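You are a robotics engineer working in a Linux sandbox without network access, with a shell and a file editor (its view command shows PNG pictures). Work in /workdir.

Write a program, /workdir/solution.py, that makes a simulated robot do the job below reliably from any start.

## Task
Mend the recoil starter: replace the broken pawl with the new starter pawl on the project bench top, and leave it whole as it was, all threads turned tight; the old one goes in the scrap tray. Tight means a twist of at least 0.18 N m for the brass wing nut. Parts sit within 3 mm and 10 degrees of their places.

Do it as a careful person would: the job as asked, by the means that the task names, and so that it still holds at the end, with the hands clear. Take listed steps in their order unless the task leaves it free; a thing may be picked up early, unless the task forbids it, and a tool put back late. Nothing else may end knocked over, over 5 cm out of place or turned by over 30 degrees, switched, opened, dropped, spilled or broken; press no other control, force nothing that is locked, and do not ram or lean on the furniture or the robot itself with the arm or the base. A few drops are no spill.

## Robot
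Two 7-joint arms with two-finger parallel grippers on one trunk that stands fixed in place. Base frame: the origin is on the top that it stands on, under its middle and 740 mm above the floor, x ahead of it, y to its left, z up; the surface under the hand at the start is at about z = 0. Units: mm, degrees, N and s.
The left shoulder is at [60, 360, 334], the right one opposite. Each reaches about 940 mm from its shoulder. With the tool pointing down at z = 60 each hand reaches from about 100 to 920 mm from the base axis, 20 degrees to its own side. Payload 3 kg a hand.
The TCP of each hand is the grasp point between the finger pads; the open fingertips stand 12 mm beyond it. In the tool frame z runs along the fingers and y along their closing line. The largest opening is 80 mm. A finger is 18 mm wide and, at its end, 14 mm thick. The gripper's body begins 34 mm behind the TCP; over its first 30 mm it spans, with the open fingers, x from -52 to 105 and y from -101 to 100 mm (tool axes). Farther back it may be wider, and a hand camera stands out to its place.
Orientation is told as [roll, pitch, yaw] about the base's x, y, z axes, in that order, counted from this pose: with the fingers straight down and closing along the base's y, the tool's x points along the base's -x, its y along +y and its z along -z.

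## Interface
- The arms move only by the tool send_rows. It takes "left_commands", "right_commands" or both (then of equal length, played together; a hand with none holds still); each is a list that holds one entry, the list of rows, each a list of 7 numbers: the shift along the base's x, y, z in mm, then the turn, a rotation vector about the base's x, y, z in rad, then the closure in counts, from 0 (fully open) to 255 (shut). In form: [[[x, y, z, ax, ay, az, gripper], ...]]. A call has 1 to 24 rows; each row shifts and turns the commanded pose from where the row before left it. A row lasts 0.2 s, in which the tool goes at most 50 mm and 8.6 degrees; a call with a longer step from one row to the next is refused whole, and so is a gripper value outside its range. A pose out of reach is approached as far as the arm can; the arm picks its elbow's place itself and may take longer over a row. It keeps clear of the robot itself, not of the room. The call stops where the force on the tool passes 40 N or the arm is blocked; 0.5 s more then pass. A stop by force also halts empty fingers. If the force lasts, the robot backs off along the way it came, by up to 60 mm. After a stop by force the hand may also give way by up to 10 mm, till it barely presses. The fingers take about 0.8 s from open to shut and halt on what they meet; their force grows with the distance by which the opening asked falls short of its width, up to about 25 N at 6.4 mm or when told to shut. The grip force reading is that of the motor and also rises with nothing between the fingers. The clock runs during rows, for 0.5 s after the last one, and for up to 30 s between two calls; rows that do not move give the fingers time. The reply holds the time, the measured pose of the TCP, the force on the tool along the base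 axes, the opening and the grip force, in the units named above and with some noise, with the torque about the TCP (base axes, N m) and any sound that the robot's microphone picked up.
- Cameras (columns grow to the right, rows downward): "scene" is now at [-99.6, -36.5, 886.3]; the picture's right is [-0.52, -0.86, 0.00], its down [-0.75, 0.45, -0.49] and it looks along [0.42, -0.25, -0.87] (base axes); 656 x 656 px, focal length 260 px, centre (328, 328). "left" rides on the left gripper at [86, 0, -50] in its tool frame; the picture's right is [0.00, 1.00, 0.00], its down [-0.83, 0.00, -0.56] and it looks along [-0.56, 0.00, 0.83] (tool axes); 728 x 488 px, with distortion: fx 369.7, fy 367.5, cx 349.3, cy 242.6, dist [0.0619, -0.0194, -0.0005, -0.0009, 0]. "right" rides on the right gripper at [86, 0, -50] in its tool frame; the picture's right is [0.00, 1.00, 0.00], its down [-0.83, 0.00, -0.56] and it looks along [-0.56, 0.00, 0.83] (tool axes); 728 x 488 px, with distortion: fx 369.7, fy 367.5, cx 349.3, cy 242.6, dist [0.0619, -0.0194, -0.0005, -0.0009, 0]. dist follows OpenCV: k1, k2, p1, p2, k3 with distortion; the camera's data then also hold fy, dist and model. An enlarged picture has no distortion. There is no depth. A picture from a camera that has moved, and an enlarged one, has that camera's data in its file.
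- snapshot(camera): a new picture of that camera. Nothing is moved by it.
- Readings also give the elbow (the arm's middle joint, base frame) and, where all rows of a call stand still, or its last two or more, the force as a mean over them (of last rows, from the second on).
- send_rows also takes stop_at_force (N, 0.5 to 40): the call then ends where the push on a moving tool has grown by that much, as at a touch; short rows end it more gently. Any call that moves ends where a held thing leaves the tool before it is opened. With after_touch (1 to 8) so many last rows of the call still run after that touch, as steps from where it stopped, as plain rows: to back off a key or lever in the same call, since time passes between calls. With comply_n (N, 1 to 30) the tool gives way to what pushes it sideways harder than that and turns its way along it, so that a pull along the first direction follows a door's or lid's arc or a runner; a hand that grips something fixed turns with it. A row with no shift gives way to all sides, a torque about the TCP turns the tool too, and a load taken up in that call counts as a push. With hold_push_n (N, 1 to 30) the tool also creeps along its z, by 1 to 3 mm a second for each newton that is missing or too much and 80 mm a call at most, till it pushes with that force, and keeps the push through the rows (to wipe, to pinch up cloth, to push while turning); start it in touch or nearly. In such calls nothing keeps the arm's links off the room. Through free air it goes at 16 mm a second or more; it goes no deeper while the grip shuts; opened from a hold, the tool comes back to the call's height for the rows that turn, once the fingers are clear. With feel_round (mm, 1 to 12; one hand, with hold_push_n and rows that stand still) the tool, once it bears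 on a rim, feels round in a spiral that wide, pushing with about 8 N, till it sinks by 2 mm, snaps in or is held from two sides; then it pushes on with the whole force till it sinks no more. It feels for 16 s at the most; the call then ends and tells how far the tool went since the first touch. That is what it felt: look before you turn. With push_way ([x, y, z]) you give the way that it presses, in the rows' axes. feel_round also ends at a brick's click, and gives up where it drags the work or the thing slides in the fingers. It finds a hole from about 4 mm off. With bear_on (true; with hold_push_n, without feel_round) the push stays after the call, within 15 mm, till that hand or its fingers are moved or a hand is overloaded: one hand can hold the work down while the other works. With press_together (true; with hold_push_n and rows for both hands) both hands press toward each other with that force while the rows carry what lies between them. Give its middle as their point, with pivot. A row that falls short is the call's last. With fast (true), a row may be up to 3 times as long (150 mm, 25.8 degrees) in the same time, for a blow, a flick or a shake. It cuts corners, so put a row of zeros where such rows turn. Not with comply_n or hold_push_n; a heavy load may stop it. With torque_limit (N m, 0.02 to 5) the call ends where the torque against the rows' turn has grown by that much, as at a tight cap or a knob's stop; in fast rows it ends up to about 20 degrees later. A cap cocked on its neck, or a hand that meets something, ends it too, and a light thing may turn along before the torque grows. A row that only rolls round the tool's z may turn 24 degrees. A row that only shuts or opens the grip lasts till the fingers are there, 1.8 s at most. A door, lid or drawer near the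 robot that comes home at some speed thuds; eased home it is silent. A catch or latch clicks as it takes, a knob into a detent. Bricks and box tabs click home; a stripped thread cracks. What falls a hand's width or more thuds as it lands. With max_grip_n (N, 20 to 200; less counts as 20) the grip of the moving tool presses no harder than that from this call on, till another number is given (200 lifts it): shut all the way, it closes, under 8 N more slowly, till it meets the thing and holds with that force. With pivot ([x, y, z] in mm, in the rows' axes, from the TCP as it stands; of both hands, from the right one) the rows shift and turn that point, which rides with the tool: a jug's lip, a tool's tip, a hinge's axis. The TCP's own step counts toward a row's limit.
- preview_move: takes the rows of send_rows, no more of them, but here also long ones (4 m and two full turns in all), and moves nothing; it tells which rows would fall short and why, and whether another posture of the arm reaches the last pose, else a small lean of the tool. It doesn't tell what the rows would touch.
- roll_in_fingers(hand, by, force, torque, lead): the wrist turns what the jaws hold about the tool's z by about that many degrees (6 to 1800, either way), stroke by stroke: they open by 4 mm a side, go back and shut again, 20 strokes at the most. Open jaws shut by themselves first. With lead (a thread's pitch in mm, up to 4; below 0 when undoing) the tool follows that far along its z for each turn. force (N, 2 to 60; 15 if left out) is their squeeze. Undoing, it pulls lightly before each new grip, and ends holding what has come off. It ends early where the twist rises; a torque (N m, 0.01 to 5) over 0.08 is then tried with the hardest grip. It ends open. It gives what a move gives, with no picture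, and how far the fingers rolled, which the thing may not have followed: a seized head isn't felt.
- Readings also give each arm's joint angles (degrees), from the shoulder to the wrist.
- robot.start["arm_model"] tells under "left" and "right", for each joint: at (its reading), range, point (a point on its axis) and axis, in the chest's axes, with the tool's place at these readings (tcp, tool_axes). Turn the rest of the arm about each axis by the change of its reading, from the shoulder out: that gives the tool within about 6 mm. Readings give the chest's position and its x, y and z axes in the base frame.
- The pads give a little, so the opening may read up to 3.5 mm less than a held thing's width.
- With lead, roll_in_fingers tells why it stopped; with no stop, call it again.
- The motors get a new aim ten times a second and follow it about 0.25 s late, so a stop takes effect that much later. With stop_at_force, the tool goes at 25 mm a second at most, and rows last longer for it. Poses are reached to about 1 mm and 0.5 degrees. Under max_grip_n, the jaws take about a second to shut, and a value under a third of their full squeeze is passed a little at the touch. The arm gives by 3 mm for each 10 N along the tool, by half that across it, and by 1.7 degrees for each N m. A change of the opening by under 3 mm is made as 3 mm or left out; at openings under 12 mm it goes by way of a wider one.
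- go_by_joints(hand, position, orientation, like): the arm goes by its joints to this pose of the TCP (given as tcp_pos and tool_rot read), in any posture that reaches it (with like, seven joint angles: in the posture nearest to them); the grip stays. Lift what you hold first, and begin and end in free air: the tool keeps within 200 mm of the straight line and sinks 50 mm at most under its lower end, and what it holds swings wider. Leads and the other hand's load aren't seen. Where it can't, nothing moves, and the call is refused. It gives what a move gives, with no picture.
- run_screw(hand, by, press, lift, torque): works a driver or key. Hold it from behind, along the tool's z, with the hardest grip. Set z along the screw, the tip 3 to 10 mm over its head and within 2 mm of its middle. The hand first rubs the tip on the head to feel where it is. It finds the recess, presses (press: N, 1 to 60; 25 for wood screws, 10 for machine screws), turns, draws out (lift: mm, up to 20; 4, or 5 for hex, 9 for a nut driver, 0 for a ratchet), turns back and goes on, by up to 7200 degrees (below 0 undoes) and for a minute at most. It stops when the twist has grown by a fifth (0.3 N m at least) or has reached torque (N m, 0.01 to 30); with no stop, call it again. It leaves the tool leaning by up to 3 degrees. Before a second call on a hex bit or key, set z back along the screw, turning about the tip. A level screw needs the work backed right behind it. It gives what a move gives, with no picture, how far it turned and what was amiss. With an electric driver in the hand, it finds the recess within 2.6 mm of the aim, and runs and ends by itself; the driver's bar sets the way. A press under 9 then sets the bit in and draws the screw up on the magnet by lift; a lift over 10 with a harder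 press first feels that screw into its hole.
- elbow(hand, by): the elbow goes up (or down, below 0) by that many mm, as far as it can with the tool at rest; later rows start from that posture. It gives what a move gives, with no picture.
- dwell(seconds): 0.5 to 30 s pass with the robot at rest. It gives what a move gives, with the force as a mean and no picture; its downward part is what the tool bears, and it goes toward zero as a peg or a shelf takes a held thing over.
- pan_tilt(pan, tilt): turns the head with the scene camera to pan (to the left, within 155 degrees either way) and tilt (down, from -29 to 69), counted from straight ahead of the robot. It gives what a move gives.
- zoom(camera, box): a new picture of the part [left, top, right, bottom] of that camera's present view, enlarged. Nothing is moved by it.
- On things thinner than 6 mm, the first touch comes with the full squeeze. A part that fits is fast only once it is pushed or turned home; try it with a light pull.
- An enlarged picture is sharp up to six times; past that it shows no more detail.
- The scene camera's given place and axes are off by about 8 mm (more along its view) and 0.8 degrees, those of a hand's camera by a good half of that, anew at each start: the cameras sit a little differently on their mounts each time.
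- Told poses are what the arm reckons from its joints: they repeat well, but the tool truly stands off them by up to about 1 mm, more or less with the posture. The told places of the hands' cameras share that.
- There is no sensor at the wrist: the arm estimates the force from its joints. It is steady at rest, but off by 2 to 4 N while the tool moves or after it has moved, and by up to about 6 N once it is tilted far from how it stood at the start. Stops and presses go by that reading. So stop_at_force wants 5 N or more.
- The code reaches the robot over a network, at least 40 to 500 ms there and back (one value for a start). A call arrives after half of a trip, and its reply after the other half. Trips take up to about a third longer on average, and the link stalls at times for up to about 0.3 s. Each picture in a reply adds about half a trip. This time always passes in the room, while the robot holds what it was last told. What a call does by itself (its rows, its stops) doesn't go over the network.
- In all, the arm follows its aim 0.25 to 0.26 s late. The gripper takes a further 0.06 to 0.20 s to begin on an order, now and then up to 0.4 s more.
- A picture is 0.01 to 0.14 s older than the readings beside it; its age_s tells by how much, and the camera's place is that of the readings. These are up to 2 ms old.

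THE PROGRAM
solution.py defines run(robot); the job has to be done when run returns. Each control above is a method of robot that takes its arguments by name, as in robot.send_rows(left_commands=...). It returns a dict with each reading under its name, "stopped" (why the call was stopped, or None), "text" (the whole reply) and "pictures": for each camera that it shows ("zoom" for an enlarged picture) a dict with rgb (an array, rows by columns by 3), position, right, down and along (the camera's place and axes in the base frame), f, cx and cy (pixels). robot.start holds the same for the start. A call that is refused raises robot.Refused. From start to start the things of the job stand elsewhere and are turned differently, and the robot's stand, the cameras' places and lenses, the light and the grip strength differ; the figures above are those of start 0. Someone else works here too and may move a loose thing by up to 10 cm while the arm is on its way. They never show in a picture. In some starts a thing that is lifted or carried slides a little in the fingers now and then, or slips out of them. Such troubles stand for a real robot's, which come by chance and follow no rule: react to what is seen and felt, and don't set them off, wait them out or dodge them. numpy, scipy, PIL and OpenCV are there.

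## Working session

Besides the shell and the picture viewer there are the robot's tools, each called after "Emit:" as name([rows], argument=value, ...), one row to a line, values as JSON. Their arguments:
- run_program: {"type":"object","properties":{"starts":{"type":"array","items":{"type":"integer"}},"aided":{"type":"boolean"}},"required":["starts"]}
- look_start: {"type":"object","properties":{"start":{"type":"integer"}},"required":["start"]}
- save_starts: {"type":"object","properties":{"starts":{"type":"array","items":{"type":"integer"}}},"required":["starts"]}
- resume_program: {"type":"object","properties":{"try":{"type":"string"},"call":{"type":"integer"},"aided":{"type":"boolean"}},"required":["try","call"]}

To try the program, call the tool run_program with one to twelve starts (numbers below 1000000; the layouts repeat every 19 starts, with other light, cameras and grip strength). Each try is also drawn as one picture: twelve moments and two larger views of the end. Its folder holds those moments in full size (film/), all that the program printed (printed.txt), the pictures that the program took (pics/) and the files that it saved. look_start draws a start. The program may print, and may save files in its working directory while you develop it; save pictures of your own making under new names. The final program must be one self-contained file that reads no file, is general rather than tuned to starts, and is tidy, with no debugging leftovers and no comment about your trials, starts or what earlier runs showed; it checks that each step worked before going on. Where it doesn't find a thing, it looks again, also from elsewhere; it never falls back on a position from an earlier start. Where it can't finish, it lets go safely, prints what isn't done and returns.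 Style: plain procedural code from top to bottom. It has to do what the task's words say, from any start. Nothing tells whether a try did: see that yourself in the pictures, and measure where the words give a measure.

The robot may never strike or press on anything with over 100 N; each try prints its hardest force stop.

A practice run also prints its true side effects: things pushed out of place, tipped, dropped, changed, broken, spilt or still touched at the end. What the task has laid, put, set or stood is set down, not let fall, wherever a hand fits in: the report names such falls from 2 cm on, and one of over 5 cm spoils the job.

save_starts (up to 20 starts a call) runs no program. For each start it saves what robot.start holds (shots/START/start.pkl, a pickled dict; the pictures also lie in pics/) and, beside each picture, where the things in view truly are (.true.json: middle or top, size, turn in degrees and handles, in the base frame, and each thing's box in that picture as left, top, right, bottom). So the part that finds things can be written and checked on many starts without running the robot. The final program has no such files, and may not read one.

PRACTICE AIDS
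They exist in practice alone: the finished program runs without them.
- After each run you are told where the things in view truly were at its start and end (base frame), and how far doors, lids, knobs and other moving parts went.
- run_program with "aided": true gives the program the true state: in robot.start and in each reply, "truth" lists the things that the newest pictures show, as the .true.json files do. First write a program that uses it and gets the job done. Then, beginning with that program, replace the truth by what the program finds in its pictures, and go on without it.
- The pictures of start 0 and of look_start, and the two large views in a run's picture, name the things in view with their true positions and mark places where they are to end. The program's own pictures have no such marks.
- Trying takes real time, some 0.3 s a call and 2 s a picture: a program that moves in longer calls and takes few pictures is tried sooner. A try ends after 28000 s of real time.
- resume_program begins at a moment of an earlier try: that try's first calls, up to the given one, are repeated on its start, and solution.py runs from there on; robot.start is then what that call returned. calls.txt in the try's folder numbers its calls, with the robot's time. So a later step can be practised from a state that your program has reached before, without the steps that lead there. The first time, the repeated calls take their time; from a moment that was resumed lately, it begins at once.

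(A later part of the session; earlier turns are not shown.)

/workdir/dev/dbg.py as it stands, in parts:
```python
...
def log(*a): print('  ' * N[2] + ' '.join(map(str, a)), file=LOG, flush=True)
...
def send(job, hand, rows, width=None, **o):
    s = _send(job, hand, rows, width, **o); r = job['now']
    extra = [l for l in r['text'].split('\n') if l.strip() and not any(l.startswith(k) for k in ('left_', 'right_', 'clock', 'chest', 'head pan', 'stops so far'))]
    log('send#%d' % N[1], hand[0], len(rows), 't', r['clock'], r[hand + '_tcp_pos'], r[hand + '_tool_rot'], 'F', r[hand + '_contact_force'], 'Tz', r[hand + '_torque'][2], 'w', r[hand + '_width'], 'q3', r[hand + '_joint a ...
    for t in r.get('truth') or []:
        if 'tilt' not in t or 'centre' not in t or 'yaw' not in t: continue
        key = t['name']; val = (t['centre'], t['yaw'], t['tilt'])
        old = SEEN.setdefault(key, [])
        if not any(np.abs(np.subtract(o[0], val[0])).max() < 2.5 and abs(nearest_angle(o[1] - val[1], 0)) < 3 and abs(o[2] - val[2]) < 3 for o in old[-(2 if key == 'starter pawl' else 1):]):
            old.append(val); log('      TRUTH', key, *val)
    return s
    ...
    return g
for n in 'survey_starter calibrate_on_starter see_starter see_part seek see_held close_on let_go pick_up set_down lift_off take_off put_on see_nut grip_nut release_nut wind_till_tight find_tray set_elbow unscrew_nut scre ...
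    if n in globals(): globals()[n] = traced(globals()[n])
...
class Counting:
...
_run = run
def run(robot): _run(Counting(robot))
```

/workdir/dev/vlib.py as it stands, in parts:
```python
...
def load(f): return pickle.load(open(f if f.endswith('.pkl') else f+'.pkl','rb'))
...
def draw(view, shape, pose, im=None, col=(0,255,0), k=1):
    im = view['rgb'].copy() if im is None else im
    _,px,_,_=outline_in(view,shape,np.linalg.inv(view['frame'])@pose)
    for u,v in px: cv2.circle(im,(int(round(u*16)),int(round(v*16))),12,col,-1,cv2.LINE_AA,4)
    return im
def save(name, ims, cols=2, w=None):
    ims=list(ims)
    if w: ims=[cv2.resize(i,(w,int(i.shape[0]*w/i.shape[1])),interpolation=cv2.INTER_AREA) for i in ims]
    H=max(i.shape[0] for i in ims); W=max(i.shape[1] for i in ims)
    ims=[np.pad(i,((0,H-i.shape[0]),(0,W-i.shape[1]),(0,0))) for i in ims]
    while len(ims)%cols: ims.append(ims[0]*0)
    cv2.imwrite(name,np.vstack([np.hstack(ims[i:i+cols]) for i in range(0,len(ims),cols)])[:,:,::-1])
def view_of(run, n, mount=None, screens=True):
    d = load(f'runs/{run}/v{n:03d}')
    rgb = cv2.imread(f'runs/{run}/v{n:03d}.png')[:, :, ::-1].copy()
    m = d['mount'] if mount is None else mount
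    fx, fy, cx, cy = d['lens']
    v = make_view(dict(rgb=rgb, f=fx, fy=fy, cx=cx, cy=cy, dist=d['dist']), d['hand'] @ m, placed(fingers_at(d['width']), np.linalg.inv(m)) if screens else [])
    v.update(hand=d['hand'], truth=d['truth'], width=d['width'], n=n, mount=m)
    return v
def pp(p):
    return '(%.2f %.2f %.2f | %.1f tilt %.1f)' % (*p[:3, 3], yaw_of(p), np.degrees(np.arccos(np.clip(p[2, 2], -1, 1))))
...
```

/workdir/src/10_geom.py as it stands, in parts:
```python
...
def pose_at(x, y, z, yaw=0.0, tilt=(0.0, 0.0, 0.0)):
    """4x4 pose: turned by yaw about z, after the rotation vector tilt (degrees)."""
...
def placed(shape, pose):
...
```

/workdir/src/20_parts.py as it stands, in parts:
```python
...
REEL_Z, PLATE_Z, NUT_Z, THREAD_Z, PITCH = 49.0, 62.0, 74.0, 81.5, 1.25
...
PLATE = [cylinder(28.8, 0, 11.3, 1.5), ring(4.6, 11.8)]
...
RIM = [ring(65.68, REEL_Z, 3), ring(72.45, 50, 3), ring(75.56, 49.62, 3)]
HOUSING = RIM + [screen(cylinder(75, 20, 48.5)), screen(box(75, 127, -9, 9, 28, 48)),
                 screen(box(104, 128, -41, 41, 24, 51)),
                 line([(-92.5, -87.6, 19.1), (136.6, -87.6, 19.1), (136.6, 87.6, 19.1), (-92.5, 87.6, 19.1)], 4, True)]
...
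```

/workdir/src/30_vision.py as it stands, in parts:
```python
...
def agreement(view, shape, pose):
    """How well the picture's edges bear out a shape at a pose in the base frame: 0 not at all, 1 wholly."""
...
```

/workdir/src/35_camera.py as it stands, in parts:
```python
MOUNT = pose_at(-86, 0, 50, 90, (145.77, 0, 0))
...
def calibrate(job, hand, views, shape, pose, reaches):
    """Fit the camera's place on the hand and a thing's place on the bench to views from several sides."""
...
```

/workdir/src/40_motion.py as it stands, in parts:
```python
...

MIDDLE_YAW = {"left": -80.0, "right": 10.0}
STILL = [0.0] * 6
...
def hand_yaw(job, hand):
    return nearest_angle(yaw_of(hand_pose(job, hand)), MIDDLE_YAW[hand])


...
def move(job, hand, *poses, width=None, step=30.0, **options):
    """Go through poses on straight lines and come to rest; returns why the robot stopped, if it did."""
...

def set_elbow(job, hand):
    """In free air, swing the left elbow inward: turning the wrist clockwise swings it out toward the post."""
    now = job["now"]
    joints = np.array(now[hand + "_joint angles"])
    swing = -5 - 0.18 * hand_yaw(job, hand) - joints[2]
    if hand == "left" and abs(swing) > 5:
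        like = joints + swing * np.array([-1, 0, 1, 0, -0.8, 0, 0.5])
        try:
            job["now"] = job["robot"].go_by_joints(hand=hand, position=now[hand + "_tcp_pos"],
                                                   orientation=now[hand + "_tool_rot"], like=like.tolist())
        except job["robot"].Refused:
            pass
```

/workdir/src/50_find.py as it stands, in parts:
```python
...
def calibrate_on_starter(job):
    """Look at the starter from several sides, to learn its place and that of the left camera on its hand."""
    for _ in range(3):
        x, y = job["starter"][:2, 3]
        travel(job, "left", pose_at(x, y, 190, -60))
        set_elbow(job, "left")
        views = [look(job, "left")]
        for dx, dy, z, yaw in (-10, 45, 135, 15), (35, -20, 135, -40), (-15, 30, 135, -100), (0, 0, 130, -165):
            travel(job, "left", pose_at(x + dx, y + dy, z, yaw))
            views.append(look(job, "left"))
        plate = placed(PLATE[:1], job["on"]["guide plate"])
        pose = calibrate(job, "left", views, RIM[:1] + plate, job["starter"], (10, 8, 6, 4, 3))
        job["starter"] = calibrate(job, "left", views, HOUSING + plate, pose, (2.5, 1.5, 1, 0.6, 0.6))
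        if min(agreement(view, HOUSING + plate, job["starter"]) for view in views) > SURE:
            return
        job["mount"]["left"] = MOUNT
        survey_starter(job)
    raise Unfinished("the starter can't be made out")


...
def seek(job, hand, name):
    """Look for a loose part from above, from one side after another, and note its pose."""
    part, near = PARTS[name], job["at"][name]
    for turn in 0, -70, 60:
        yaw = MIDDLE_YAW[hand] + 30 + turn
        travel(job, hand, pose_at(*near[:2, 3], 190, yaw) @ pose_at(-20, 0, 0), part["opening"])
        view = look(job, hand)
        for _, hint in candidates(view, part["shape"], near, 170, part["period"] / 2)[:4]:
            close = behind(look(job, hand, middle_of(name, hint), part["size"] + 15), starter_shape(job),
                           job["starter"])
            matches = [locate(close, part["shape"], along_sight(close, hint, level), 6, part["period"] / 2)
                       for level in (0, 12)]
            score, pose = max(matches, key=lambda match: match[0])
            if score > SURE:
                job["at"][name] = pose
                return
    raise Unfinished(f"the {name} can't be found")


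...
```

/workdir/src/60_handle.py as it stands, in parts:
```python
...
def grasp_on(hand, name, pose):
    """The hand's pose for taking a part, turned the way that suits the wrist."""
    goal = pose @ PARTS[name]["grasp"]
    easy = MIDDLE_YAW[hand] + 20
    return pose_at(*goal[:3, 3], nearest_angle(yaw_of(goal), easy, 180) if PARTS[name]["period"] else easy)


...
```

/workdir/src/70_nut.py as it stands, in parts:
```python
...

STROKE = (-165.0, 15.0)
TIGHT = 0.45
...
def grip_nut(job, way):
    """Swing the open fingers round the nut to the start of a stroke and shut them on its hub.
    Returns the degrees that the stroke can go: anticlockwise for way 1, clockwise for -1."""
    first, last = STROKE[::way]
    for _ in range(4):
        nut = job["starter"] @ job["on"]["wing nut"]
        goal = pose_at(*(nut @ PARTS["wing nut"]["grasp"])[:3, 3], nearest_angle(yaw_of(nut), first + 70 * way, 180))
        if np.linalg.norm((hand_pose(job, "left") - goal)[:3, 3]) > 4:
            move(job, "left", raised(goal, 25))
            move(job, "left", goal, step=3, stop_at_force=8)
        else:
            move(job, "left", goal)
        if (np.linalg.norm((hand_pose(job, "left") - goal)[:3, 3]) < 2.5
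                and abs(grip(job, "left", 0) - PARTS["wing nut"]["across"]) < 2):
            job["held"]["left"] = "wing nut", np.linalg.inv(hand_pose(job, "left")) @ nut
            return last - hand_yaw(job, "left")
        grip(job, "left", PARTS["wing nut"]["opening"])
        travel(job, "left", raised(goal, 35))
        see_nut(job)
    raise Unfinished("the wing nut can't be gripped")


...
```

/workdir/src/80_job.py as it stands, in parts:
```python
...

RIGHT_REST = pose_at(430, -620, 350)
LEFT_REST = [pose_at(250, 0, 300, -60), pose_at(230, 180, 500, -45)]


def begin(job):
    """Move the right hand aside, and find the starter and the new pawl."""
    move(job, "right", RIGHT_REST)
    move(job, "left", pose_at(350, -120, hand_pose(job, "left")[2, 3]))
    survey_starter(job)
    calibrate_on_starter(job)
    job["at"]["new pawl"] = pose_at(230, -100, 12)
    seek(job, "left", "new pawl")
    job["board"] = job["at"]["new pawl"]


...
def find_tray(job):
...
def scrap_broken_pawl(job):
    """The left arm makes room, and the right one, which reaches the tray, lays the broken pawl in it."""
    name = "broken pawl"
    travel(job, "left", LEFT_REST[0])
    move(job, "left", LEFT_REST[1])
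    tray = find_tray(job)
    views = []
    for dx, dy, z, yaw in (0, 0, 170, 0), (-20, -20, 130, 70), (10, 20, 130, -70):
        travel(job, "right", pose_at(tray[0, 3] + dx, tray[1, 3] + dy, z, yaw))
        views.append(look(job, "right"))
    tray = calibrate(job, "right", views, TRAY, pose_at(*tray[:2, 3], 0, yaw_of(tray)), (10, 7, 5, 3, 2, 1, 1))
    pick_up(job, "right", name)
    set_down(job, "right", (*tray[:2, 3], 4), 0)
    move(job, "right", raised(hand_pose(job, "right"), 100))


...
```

View /tmp/m.png

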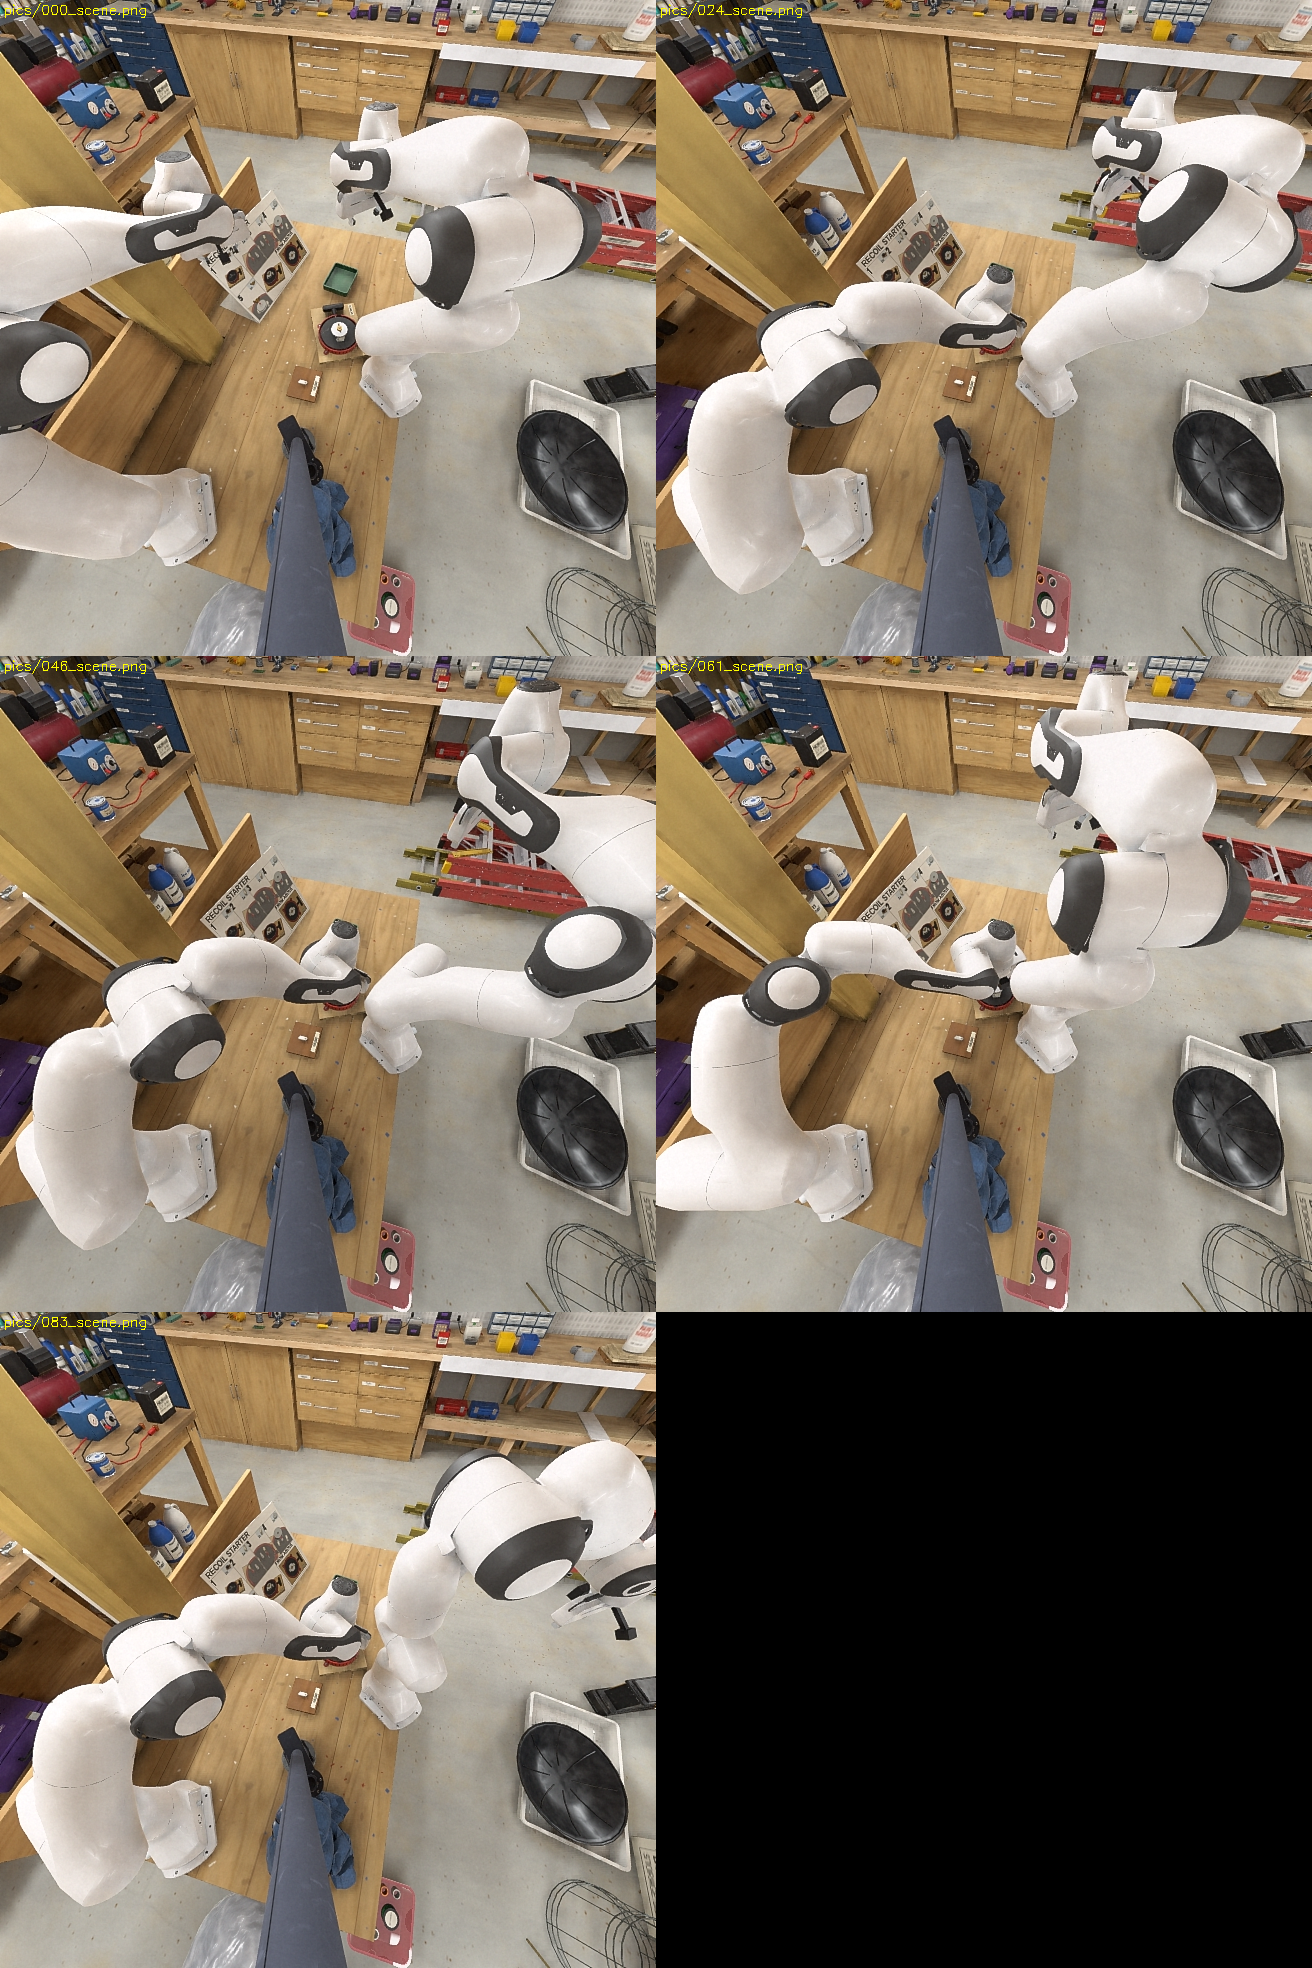

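```bash
cd /workdir && python - <<'E'
import re
def sub(f,a,b):
    s=open(f).read(); assert a in s,(f,a); open(f,'w').write(s.replace(a,b))
sub('src/70_nut.py','STROKE = (-165.0, 15.0)','STROKE = (-200.0, -20.0)')
sub('src/70_nut.py','first + 70 * way','first + 75 * way')
sub('src/40_motion.py','swing = -5 - 0.18','swing = -12 - 0.18')
sub('src/40_motion.py','{"left": -80.0, "right": 10.0}','{"left": -100.0, "right": 10.0}')
sub('src/60_handle.py','easy = MIDDLE_YAW[hand] + 20','easy = MIDDLE_YAW[hand] + 15')
sub('src/50_find.py','(-10, 45, 135, 15), (35, -20, 135, -40), (-15, 30, 135, -100), (0, 0, 130, -165)','(-10, 45, 135, -5), (35, -20, 135, -60), (-15, 30, 135, -120), (0, 0, 130, -185)')
sub('src/50_find.py','MIDDLE_YAW[hand] + 30 + turn','MIDDLE_YAW[hand] + 50 + turn')
sub('src/80_job.py','''    move(job, "right", RIGHT_REST)
''','''    move(job, "right", RIGHT_REST)
    go_by_joints(job, "right", *RIGHT_ASIDE)
''')
sub('src/80_job.py','''RIGHT_REST = pose_at(430, -620, 350)
''','''RIGHT_REST = pose_at(430, -620, 350)
RIGHT_ASIDE = [339, -765, 352], [0, 0, 14], [17, -25, -65, 125, -25, 70, -50]
RIGHT_READY = [430, -620, 350], [0, 0, 0], [-35, -15, 0, 135, 0, 60, -35]
''')
sub('src/80_job.py','''    tray = find_tray(job)
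''','''    go_by_joints(job, "right", *RIGHT_READY)
    tray = find_tray(job)
''')
s=open('src/40_motion.py').read()
i=s.index('def set_elbow')
s=s[:i]+'''def go_by_joints(job, hand, position, orientation, like):
    """Go to a pose in the posture nearest to given joint angles; False if the robot finds no way there."""
    try:
        job["now"] = job["robot"].go_by_joints(hand=hand, position=position, orientation=orientation, like=like)
    except job["robot"].Refused:
        return False
    return not job["now"]["stopped"]


def set_elbow(job, hand):
    """In free air, swing the left elbow inward: turning the wrist clockwise swings it out toward the post."""
    now = job["now"]
    joints = np.array(now[hand + "_joint angles"])
    swing = -12 - 0.18 * hand_yaw(job, hand) - joints[2]
    if hand == "left" and abs(swing) > 5:
        like = joints + swing * np.array([-1, 0, 1, 0, -0.8, 0, 0.5])
        go_by_joints(job, hand, now[hand + "_tcp_pos"], now[hand + "_tool_rot"], like.tolist())
'''
open('src/40_motion.py','w').write(s)
sub('dev/dbg.py',"'head pan', 'stops so far'))]","'head pan', 'stops so far', 'left joints', 'right joints', 'hardest press'))]")
sub('dev/dbg.py',"stand_up'","stand_up go_by_joints'")
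sub('dev/dbg.py',"def run(robot): _run(Counting(robot))","def run(robot):\n    log(list(robot.start)); _run(Counting(robot))")
E
dev/mk.sh dev/dbg.py
```

```text
(no output)
```

Emit:
run_program(starts=[19,22,23,29,30,33,34,35], aided=true)

```text
start 19: the program ran to its end; ended at 694 s after 369 calls; force stops 0; side effects: none; picture: runs/020_start19/film.png
truly, at the start (base frame, mm): recoil starter middle [277.0, -308.0, 44.0], turned -21.0 degrees; guide plate middle [257.0, -300.0, 68.0], turned -21.0 degrees; starter pawl middle [169.0, -102.0, 18.0], turned -44.0 degrees; scrap tray inside top [485.0, -452.0, 4.0], turned -55.0 degrees; scrap tray middle [485.0, -452.0, 15.0], turned -55.0 degrees; leaflet middle [663.0, -190.0, 133.0], turned -57.0 degrees; parts board middle [165.0, -106.0, 6.0], turned -44.0 degrees
truly, at the end (base frame, mm): recoil starter middle [277.0, -308.0, 44.0], turned -21.0 degrees; starter pawl middle [228.0, -289.0, 55.0], turned 159.0 degrees; guide plate middle [257.0, -299.0, 68.0], turned 29.0 degrees; starter pawl middle [286.0, -311.0, 55.0], turned -22.0 degrees; brass wing nut middle [257.0, -300.0, 83.0], turned -53.0 degrees; broken pawl middle [486.0, -454.0, 10.0], turned 3.0 degrees; scrap tray inside top [485.0, -452.0, 4.0], turned -55.0 degrees; scrap tray middle [485.0, -452.0, 15.0], turned -55.0 degrees; leaflet middle [663.0, -190.0, 133.0], turned -57.0 degrees
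The wing nut is tight, at about 0.46 N m.
Done.

start 22: the program ran to its end; ended at 615 s after 351 calls; force stops 0; side effects: none; picture: runs/020_start22/film.png
truly, at the start (base frame, mm): recoil starter middle [295.0, -317.0, 44.0], turned -68.0 degrees; guide plate middle [287.0, -297.0, 68.0], turned -68.0 degrees; starter pawl middle [146.0, -118.0, 18.0], turned -43.0 degrees; brass wing nut middle [287.0, -297.0, 83.0], turned -68.0 degrees; scrap tray inside top [516.0, -455.0, 4.0], turned -41.0 degrees; scrap tray middle [516.0, -455.0, 15.0], turned -41.0 degrees; leaflet middle [694.0, -171.0, 133.0], turned -40.0 degrees
truly, at the end (base frame, mm): recoil starter middle [295.0, -316.0, 44.0], turned -68.0 degrees; starter pawl middle [275.0, -267.0, 55.0], turned 112.0 degrees; guide plate middle [287.0, -296.0, 68.0], turned -18.0 degrees; starter pawl middle [298.0, -324.0, 55.0], turned -69.0 degrees; brass wing nut middle [287.0, -295.0, 83.0], turned -98.0 degrees; broken pawl middle [512.0, -457.0, 10.0], turned 0.0 degrees; scrap tray inside top [516.0, -455.0, 4.0], turned -41.0 degrees; scrap tray middle [516.0, -455.0, 15.0], turned -41.0 degrees; leaflet middle [694.0, -171.0, 133.0], turned -40.0 degrees
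The wing nut is tight, at about 0.48 N m.
Done.

start 23: the program ran to its end; ended at 87 s after 44 calls; force stops 0; side effects: none; picture: runs/020_start23/film.png
truly, at the start (base frame, mm): recoil starter middle [385.0, -194.0, 44.0], turned -42.0 degrees; starter pawl middle [345.0, -158.0, 55.0], turned 138.0 degrees; guide plate middle [368.0, -179.0, 68.0], turned -42.0 degrees; starter pawl middle [185.0, -107.0, 18.0], turned -35.0 degrees; brass wing nut middle [368.0, -179.0, 83.0], turned -42.0 degrees; broken pawl middle [389.0, -203.0, 55.0], turned -42.0 degrees; scrap tray inside top [486.0, -448.0, 4.0], turned -41.0 degrees; leaflet middle [677.0, -175.0, 133.0], turned -42.0 degrees; scrap tray middle [486.0, -448.0, 15.0], turned -41.0 degrees
truly, at the end (base frame, mm): recoil starter middle [385.0, -194.0, 44.0], turned -42.0 degrees; starter pawl middle [345.0, -158.0, 55.0], turned 138.0 degrees; guide plate middle [368.0, -179.0, 68.0], turned -42.0 degrees; starter pawl middle [185.0, -107.0, 18.0], turned -35.0 degrees; brass wing nut middle [368.0, -179.0, 83.0], turned -42.0 degrees; scrap tray inside top [486.0, -448.0, 4.0], turned -41.0 degrees; parts board middle [182.0, -112.0, 6.0], turned -35.0 degrees; leaflet middle [677.0, -175.0, 133.0], turned -42.0 degrees; scrap tray middle [486.0, -448.0, 15.0], turned -41.0 degrees
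Not finished: the starter can't be made out.

start 29: the program ran to its end; ended at 84 s after 44 calls; force stops 0; side effects: none; picture: runs/020_start29/film.png
truly, at the start (base frame, mm): recoil starter middle [279.0, -302.0, 44.0], turned -64.0 degrees; guide plate middle [269.0, -282.0, 68.0], turned -64.0 degrees; starter pawl middle [165.0, -101.0, 18.0], turned -42.0 degrees; brass wing nut middle [269.0, -282.0, 83.0], turned -64.0 degrees; scrap tray inside top [501.0, -435.0, 4.0], turned -33.0 degrees; scrap tray middle [501.0, -435.0, 15.0], turned -33.0 degrees; leaflet middle [652.0, -148.0, 133.0], turned -37.0 degrees; parts board middle [161.0, -105.0, 6.0], turned -42.0 degrees
truly, at the end (base frame, mm): recoil starter middle [279.0, -302.0, 44.0], turned -64.0 degrees; starter pawl middle [256.0, -254.0, 55.0], turned 116.0 degrees; guide plate middle [269.0, -282.0, 68.0], turned -64.0 degrees; starter pawl middle [165.0, -101.0, 18.0], turned -42.0 degrees; brass wing nut middle [269.0, -282.0, 83.0], turned -64.0 degrees; scrap tray inside top [501.0, -435.0, 4.0], turned -33.0 degrees; parts board middle [161.0, -105.0, 6.0], turned -42.0 degrees; leaflet middle [652.0, -148.0, 133.0], turned -37.0 degrees; scrap tray middle [501.0, -435.0, 15.0], turned -33.0 degrees
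Not finished: the starter can't be made out.

start 30: the program ran to its end; ended at 74 s after 44 calls; force stops 0; side effects: none; picture: runs/020_start30/film.png
truly, at the start (base frame, mm): recoil starter middle [420.0, -196.0, 44.0], turned -51.0 degrees; starter pawl middle [386.0, -155.0, 55.0], turned 129.0 degrees; guide plate middle [406.0, -179.0, 68.0], turned -51.0 degrees; starter pawl middle [148.0, -121.0, 18.0], turned -51.0 degrees; brass wing nut middle [406.0, -179.0, 83.0], turned -51.0 degrees; broken pawl middle [422.0, -205.0, 55.0], turned -51.0 degrees; scrap tray inside top [506.0, -456.0, 4.0], turned -70.0 degrees; leaflet middle [636.0, -113.0, 133.0], turned -45.0 degrees; scrap tray middle [506.0, -456.0, 15.0], turned -70.0 degrees
truly, at the end (base frame, mm): recoil starter middle [420.0, -196.0, 44.0], turned -51.0 degrees; starter pawl middle [386.0, -155.0, 55.0], turned 129.0 degrees; guide plate middle [406.0, -179.0, 68.0], turned -51.0 degrees; starter pawl middle [148.0, -121.0, 18.0], turned -51.0 degrees; brass wing nut middle [406.0, -179.0, 83.0], turned -51.0 degrees; scrap tray inside top [506.0, -456.0, 4.0], turned -70.0 degrees; parts board middle [143.0, -125.0, 6.0], turned -51.0 degrees; leaflet middle [636.0, -113.0, 133.0], turned -45.0 degrees; scrap tray middle [506.0, -456.0, 15.0], turned -70.0 degrees
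Not finished: the starter can't be made out.

start 33: the program ran to its end; ended at 661 s after 365 calls; force stops 0; side effects: none; picture: runs/020_start33/film.png
truly, at the start (base frame, mm): recoil starter middle [328.0, -277.0, 44.0], turned -2.0 degrees; starter pawl middle [275.0, -275.0, 55.0], turned 178.0 degrees; guide plate middle [306.0, -276.0, 68.0], turned -2.0 degrees; starter pawl middle [174.0, -99.0, 18.0], turned -42.0 degrees; brass wing nut middle [306.0, -276.0, 83.0], turned -2.0 degrees; broken pawl middle [337.0, -281.0, 55.0], turned -2.0 degrees; scrap tray inside top [500.0, -437.0, 4.0], turned -41.0 degrees; leaflet middle [641.0, -154.0, 133.0], turned -31.0 degrees; scrap tray middle [500.0, -437.0, 15.0], turned -41.0 degrees
truly, at the end (base frame, mm): recoil starter middle [327.0, -277.0, 44.0], turned -2.0 degrees; starter pawl middle [274.0, -275.0, 55.0], turned 178.0 degrees; guide plate middle [305.0, -276.0, 68.0], turned 48.0 degrees; starter pawl middle [336.0, -278.0, 55.0], turned -2.0 degrees; brass wing nut middle [305.0, -276.0, 83.0], turned 132.0 degrees; broken pawl middle [499.0, -432.0, 10.0], turned 179.0 degrees; scrap tray inside top [500.0, -437.0, 4.0], turned -41.0 degrees; scrap tray middle [500.0, -437.0, 15.0], turned -41.0 degrees; leaflet middle [656.0, -157.0, 133.0], turned -33.0 degrees
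The wing nut is tight, at about 0.59 N m.
Done.

start 34: the program ran to its end; ended at 640 s after 358 calls; force stops 0; side effects: none; picture: runs/020_start34/film.png
truly, at the start (base frame, mm): recoil starter middle [276.0, -317.0, 44.0], turned -62.0 degrees; guide plate middle [266.0, -297.0, 68.0], turned -62.0 degrees; brass wing nut middle [266.0, -297.0, 83.0], turned -62.0 degrees; broken pawl middle [277.0, -326.0, 55.0], turned -62.0 degrees; scrap tray inside top [516.0, -435.0, 4.0], turned -58.0 degrees; leaflet middle [648.0, -140.0, 133.0], turned -35.0 degrees; scrap tray middle [516.0, -435.0, 15.0], turned -58.0 degrees
truly, at the end (base frame, mm): recoil starter middle [276.0, -316.0, 44.0], turned -62.0 degrees; starter pawl middle [252.0, -269.0, 55.0], turned 118.0 degrees; guide plate middle [266.0, -297.0, 68.0], turned -12.0 degrees; starter pawl middle [280.0, -324.0, 55.0], turned -63.0 degrees; brass wing nut middle [266.0, -297.0, 83.0], turned -95.0 degrees; broken pawl middle [513.0, -438.0, 10.0], turned -2.0 degrees; scrap tray inside top [516.0, -435.0, 4.0], turned -58.0 degrees; scrap tray middle [516.0, -435.0, 15.0], turned -58.0 degrees; leaflet middle [649.0, -136.0, 133.0], turned -36.0 degrees
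The wing nut is tight, at about 0.43 N m.
Done.

start 35: the program ran to its end; ended at 705 s after 376 calls; force stops 0; side effects: none; picture: runs/020_start35/film.png
truly, at the start (base frame, mm): recoil starter middle [442.0, -257.0, 44.0], turned -36.0 degrees; starter pawl middle [399.0, -226.0, 55.0], turned 144.0 degrees; guide plate middle [424.0, -244.0, 68.0], turned -36.0 degrees; starter pawl middle [195.0, -161.0, 18.0], turned -35.0 degrees; brass wing nut middle [424.0, -244.0, 83.0], turned -36.0 degrees; broken pawl middle [447.0, -265.0, 55.0], turned -36.0 degrees; scrap tray inside top [560.0, -486.0, 4.0], turned -30.0 degrees; leaflet middle [683.0, -167.0, 133.0], turned -49.0 degrees; scrap tray middle [560.0, -486.0, 15.0], turned -30.0 degrees
truly, at the end (base frame, mm): recoil starter middle [442.0, -257.0, 44.0], turned -36.0 degrees; starter pawl middle [399.0, -226.0, 55.0], turned 144.0 degrees; guide plate middle [424.0, -245.0, 68.0], turned 15.0 degrees; starter pawl middle [449.0, -263.0, 55.0], turned -37.0 degrees; brass wing nut middle [424.0, -244.0, 83.0], turned -72.0 degrees; broken pawl middle [558.0, -492.0, 10.0], turned -2.0 degrees; scrap tray inside top [560.0, -486.0, 4.0], turned -30.0 degrees; scrap tray middle [560.0, -486.0, 15.0], turned -30.0 degrees; leaflet middle [683.0, -167.0, 133.0], turned -49.0 degrees
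The wing nut is tight, at about 0.54 N m.
Done.
```

```bash
cd /workdir; head -1 runs/020_start23/log.txt; for s in 23 29 30; do echo == $s; grep 'calibrate left\|locate\|TRUTH guide' runs/020_start$s/log.txt | cut -c1-200 | head -8; done; for s in 33 34; do echo == $s; grep -B4 'TRUTH leaflet' runs/020_start$s/log.txt | cut -c1-250; done; grep -h '!!' runs/020_*/log.txt | sed 's/.*!! //' | sed 's/[0-9.]\+/N/g' | sort | uniq -c | sort -rn | cut -c1-250
```

```text
['stopped', 'text', 'clock', 'left_tcp_pos', 'left_tool_rot', 'left_contact_force', 'left_torque', 'left_width', 'left_grasp_force', 'left_joint angles', 'left_elbow', 'right_tcp_pos', 'right_tool_rot', 'right_contact_force', 'right_torque', 'right_width', 'right_grasp_force', 'right_joint angles', 'right_elbow', 'chest position', 'chest axes', 'head pan, tilt', 'truth', 'pictures', 'arm_model']
== 23
      TRUTH guide plate [368.0, -179.0, 68.0] -42.0 0
  < locate v1 RIM (358.3 -233.3 -4.0|0.0 t0.0) 240 0 [8 8 4] = [0.94 (368.5 -186.0 -6.1|0.0 t0.0)] 
  < locate v1 RIM (358.3 -233.3 0.0|0.0 t0.0) 240 0 [8 8 4] = [0.78 (364.3 -181.9 -2.9|0.0 t0.0)] 
  < locate v1 RIM (358.3 -233.3 4.0|0.0 t0.0) 240 0 [8 8 4] = [0.75 (363.1 -177.2 2.0|0.0 t0.0)] 
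  < locate v1 HOUSING (368.5 -186.0 -6.1|0.0 t0.0) 6 180 [8 8 4 5] = [0.91 (368.5 -186.0 -6.1|-42.1 t0.0)] 
  < calibrate left [v2 v3 v4 v5 v6] shape (368.5 -186.0 0.0|-42.1 t0.0) [10 8 6 4 3] = (367.8 -180.8 0.0|-42.1 t0.0) (-83.2 1.1 53.4|88.6 t148.0)
  < calibrate left [v2 v3 v4 v5 v6] shape (367.8 -180.8 0.0|-42.1 t0.0) [2.50 1.50 1 0.60 0.60] = (367.9 -181.0 0.0|-42.5 t0.0) (-85.2 1.1 53.2|88.9 t147.3)
    < locate v7 RIM (357.9 -232.9 -4.0|0.0 t0.0) 240 0 [8 8 4] = [0.94 (368.7 -185.7 -6.0|0.0 t0.0)] 
== 29
      TRUTH guide plate [269.0, -282.0, 68.0] -64.0 0
  < locate v1 RIM (357.8 -233.3 -4.0|0.0 t0.0) 240 0 [8 8 4] = [0.80 (272.3 -278.8 -4.8|0.0 t0.0)] 
  < locate v1 RIM (357.8 -233.3 0.0|0.0 t0.0) 240 0 [8 8 4] = [0.69 (274.2 -273.3 0.6|0.0 t0.0)] 
  < locate v1 RIM (357.8 -233.3 4.0|0.0 t0.0) 240 0 [8 8 4] = [0.64 (271.9 -271.4 1.1|0.0 t0.0)] 
  < locate v1 HOUSING (272.3 -278.8 -4.8|0.0 t0.0) 6 180 [8 8 4 5] = [0.74 (269.8 -279.4 -5.2|-65.0 t0.0)] 
  < calibrate left [v2 v3 v4 v5 v6] shape (269.8 -279.4 0.0|-65.0 t0.0) [10 8 6 4 3] = (268.7 -279.6 0.0|-65.0 t0.0) (-85.0 4.0 50.4|87.4 t145.7)
  < calibrate left [v2 v3 v4 v5 v6] shape (268.7 -279.6 0.0|-65.0 t0.0) [2.50 1.50 1 0.60 0.60] = (269.2 -279.8 0.0|-64.2 t0.0) (-85.4 2.5 50.3|88.3 t145.5)
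    < locate v7 RIM (358.2 -232.1 -4.0|0.0 t0.0) 240 0 [8 8 4] = [0.79 (272.3 -278.0 -4.9|0.0 t0.0)] 
== 30
      TRUTH guide plate [406.0, -179.0, 68.0] -51.0 0
  < locate v1 RIM (357.8 -233.6 -4.0|0.0 t0.0) 240 0 [8 8 4] = [0.77 (405.3 -176.7 -5.8|0.0 t0.0)] 
  < locate v1 RIM (357.8 -233.6 0.0|0.0 t0.0) 240 0 [8 8 4] = [0.71 (400.5 -169.8 -0.9|0.0 t0.0)] 
  < locate v1 RIM (357.8 -233.6 4.0|0.0 t0.0) 240 0 [8 8 4] = [0.72 (399.8 -169.8 0.0|0.0 t0.0)] 
  < locate v1 HOUSING (405.3 -176.7 -5.8|0.0 t0.0) 6 180 [8 8 4 5] = [0.92 (409.7 -179.7 -11.4|-50.5 t0.0)] 
  < calibrate left [v2 v3 v4 v5 v6] shape (409.7 -179.7 0.0|-50.5 t0.0) [10 8 6 4 3] = (405.3 -177.4 0.0|-50.5 t0.0) (-83.1 -1.7 58.6|88.3 t147.9)
  < calibrate left [v2 v3 v4 v5 v6] shape (405.3 -177.4 0.0|-50.5 t0.0) [2.50 1.50 1 0.60 0.60] = (405.1 -177.3 0.0|-50.9 t0.0) (-85.4 -1.5 59.1|88.7 t147.1)
    < locate v7 RIM (357.4 -232.6 -4.0|0.0 t0.0) 240 0 [8 8 4] = [0.77 (405.3 -176.7 -5.2|0.0 t0.0)] 
== 33
      TRUTH guide plate [306.0, -276.0, 68.0] -2.0 0
      TRUTH starter pawl [174.0, -99.0, 18.0] -42.0 0
      TRUTH brass wing nut [306.0, -276.0, 83.0] -2.0 0
      TRUTH broken pawl [337.0, -281.0, 55.0] -2.0 0
      TRUTH leaflet [641.0, -154.0, 133.0] -31.0 0
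--
look v63 right (507.5 -415.7 129.5|-69.7 t0.2)
< calibrate right [v61 v62 v63] TRAY (498.1 -435.3 0.0|-41.1 t0.0) [10 7 5 3 2 1] = (499.3 -438.2 0.0|-41.4 t0.0) (-85.9 -1.8 50.5|89.8 t145.4)
> pick_up right broken pawl
  send#351 r 39 t 639.4 [315.6, 27.8, 53.5] [0.2, 0.1, 106.7] F [0.9, -0.3, 2.7] Tz 0.09 w 35.6 q3 36.0 el [239.9, -264.0, 589.0] 
        TRUTH leaflet [644.0, -145.0, 133.0] -33.0 0
--
  < see_held  = True (0.2 -4.6 -19.0|179.3 t1.4)
> set_down right [499.26 -438.16 4] 0
  send#359 r 24 t 653.1 [498.6, -434.3, 35.2] [-0.2, 0.0, -0.2] F [0.1, 2.3, 2.1] Tz 0.05 w 21.7 q3 10.1 el [243.1, -422.0, 597.0] 
        TRUTH broken pawl [499.0, -434.0, 23.0] 179.0 0
        TRUTH leaflet [656.0, -157.0, 133.0] -33.0 0
== 34
      TRUTH recoil starter [276.0, -317.0, 44.0] -62.0 0
      TRUTH guide plate [266.0, -297.0, 68.0] -62.0 0
      TRUTH brass wing nut [266.0, -297.0, 83.0] -62.0 0
      TRUTH broken pawl [277.0, -326.0, 55.0] -62.0 0
      TRUTH leaflet [648.0, -140.0, 133.0] -35.0 0
--
look v60 right (522.8 -415.1 130.2|-69.7 t0.3)
< calibrate right [v58 v59 v60] TRAY (513.8 -434.3 0.0|-57.5 t0.0) [10 7 5 3 2 1] = (514.0 -434.9 0.0|-57.0 t0.0) (-83.8 4.6 51.0|90.3 t146.3)
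> pick_up right broken pawl
  send#344 r 21 t 618.6 [315.5, 27.9, 52.8] [0.1, 0.4, -61.4] F [-0.4, 1.0, 0.9] Tz 0.01 w 36.3 q3 -1.3 el [158.9, -203.0, 603.1] 
        TRUTH leaflet [649.0, -136.0, 133.0] -36.0 0
     41 stopped in row N (left hand): the force on the tool changed by as much as was asked; the commanded pose now lies on the row's line, as far along as the tool got
      7 stopped in row N (right hand): the force on the tool changed by as much as was asked; the commanded pose now lies on the row's line, as far along as the tool got
      1 stopped in row N (left hand): the held thing left the tool; the commanded pose is now the measured one
```

```bash
cd /workdir && cat > dev/q1.py <<'E'
exec(open('/workdir/dev/vlib.py').read())
ims=[]
for run in '020_start23','020_start29','020_start30':
    d=load(f'runs/{run}/v007'); 
    V=[view_of(run,n) for n in range(2,7)]
    job=dict(mount=dict(left=MOUNT)); st=load(f'runs/{run}/v002')['job']['starter']
    plate = placed(PLATE[:1], pose_at(0,0,PLATE_Z))
    pose = calibrate(job, "left", V, RIM[:1] + plate, st, (10, 8, 6, 4, 3))
    pose = calibrate(job, "left", V, HOUSING + plate, pose, (2.5, 1.5, 1, 0.6, 0.6))
    print(run,pp(st),pp(pose),[round(agreement(v,HOUSING+plate,pose),2) for v in V], np.linalg.inv(MOUNT)@job['mount']['left'][:,3])
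    ims+=[draw(v,HOUSING+plate,pose) for v in (V[0],V[1],V[4])]
save('/tmp/m.png',ims,3,600)
E
python dev/q1.py
```

```text
020_start23 (368.50 -185.97 0.00 | -42.1 tilt 0.0) (367.91 -180.96 0.00 | -42.5 tilt 0.0) [0.63, 0.5, 0.47, 0.42, 0.43] [ 1.13  2.42 -2.19  1.  ]
020_start29 (269.84 -279.39 0.00 | -65.0 tilt 0.0) (269.17 -279.79 0.00 | -64.2 tilt 0.0) [0.54, 0.33, 0.39, 0.37, 0.35] [2.53 0.69 0.12 1.  ]
020_start30 (409.71 -179.66 0.00 | -50.5 tilt 0.0) (405.05 -177.33 0.00 | -50.9 tilt 0.0) [0.61, 0.49, 0.47, 0.38, 0.45] [-1.48  5.67 -7.19  1.  ]
```

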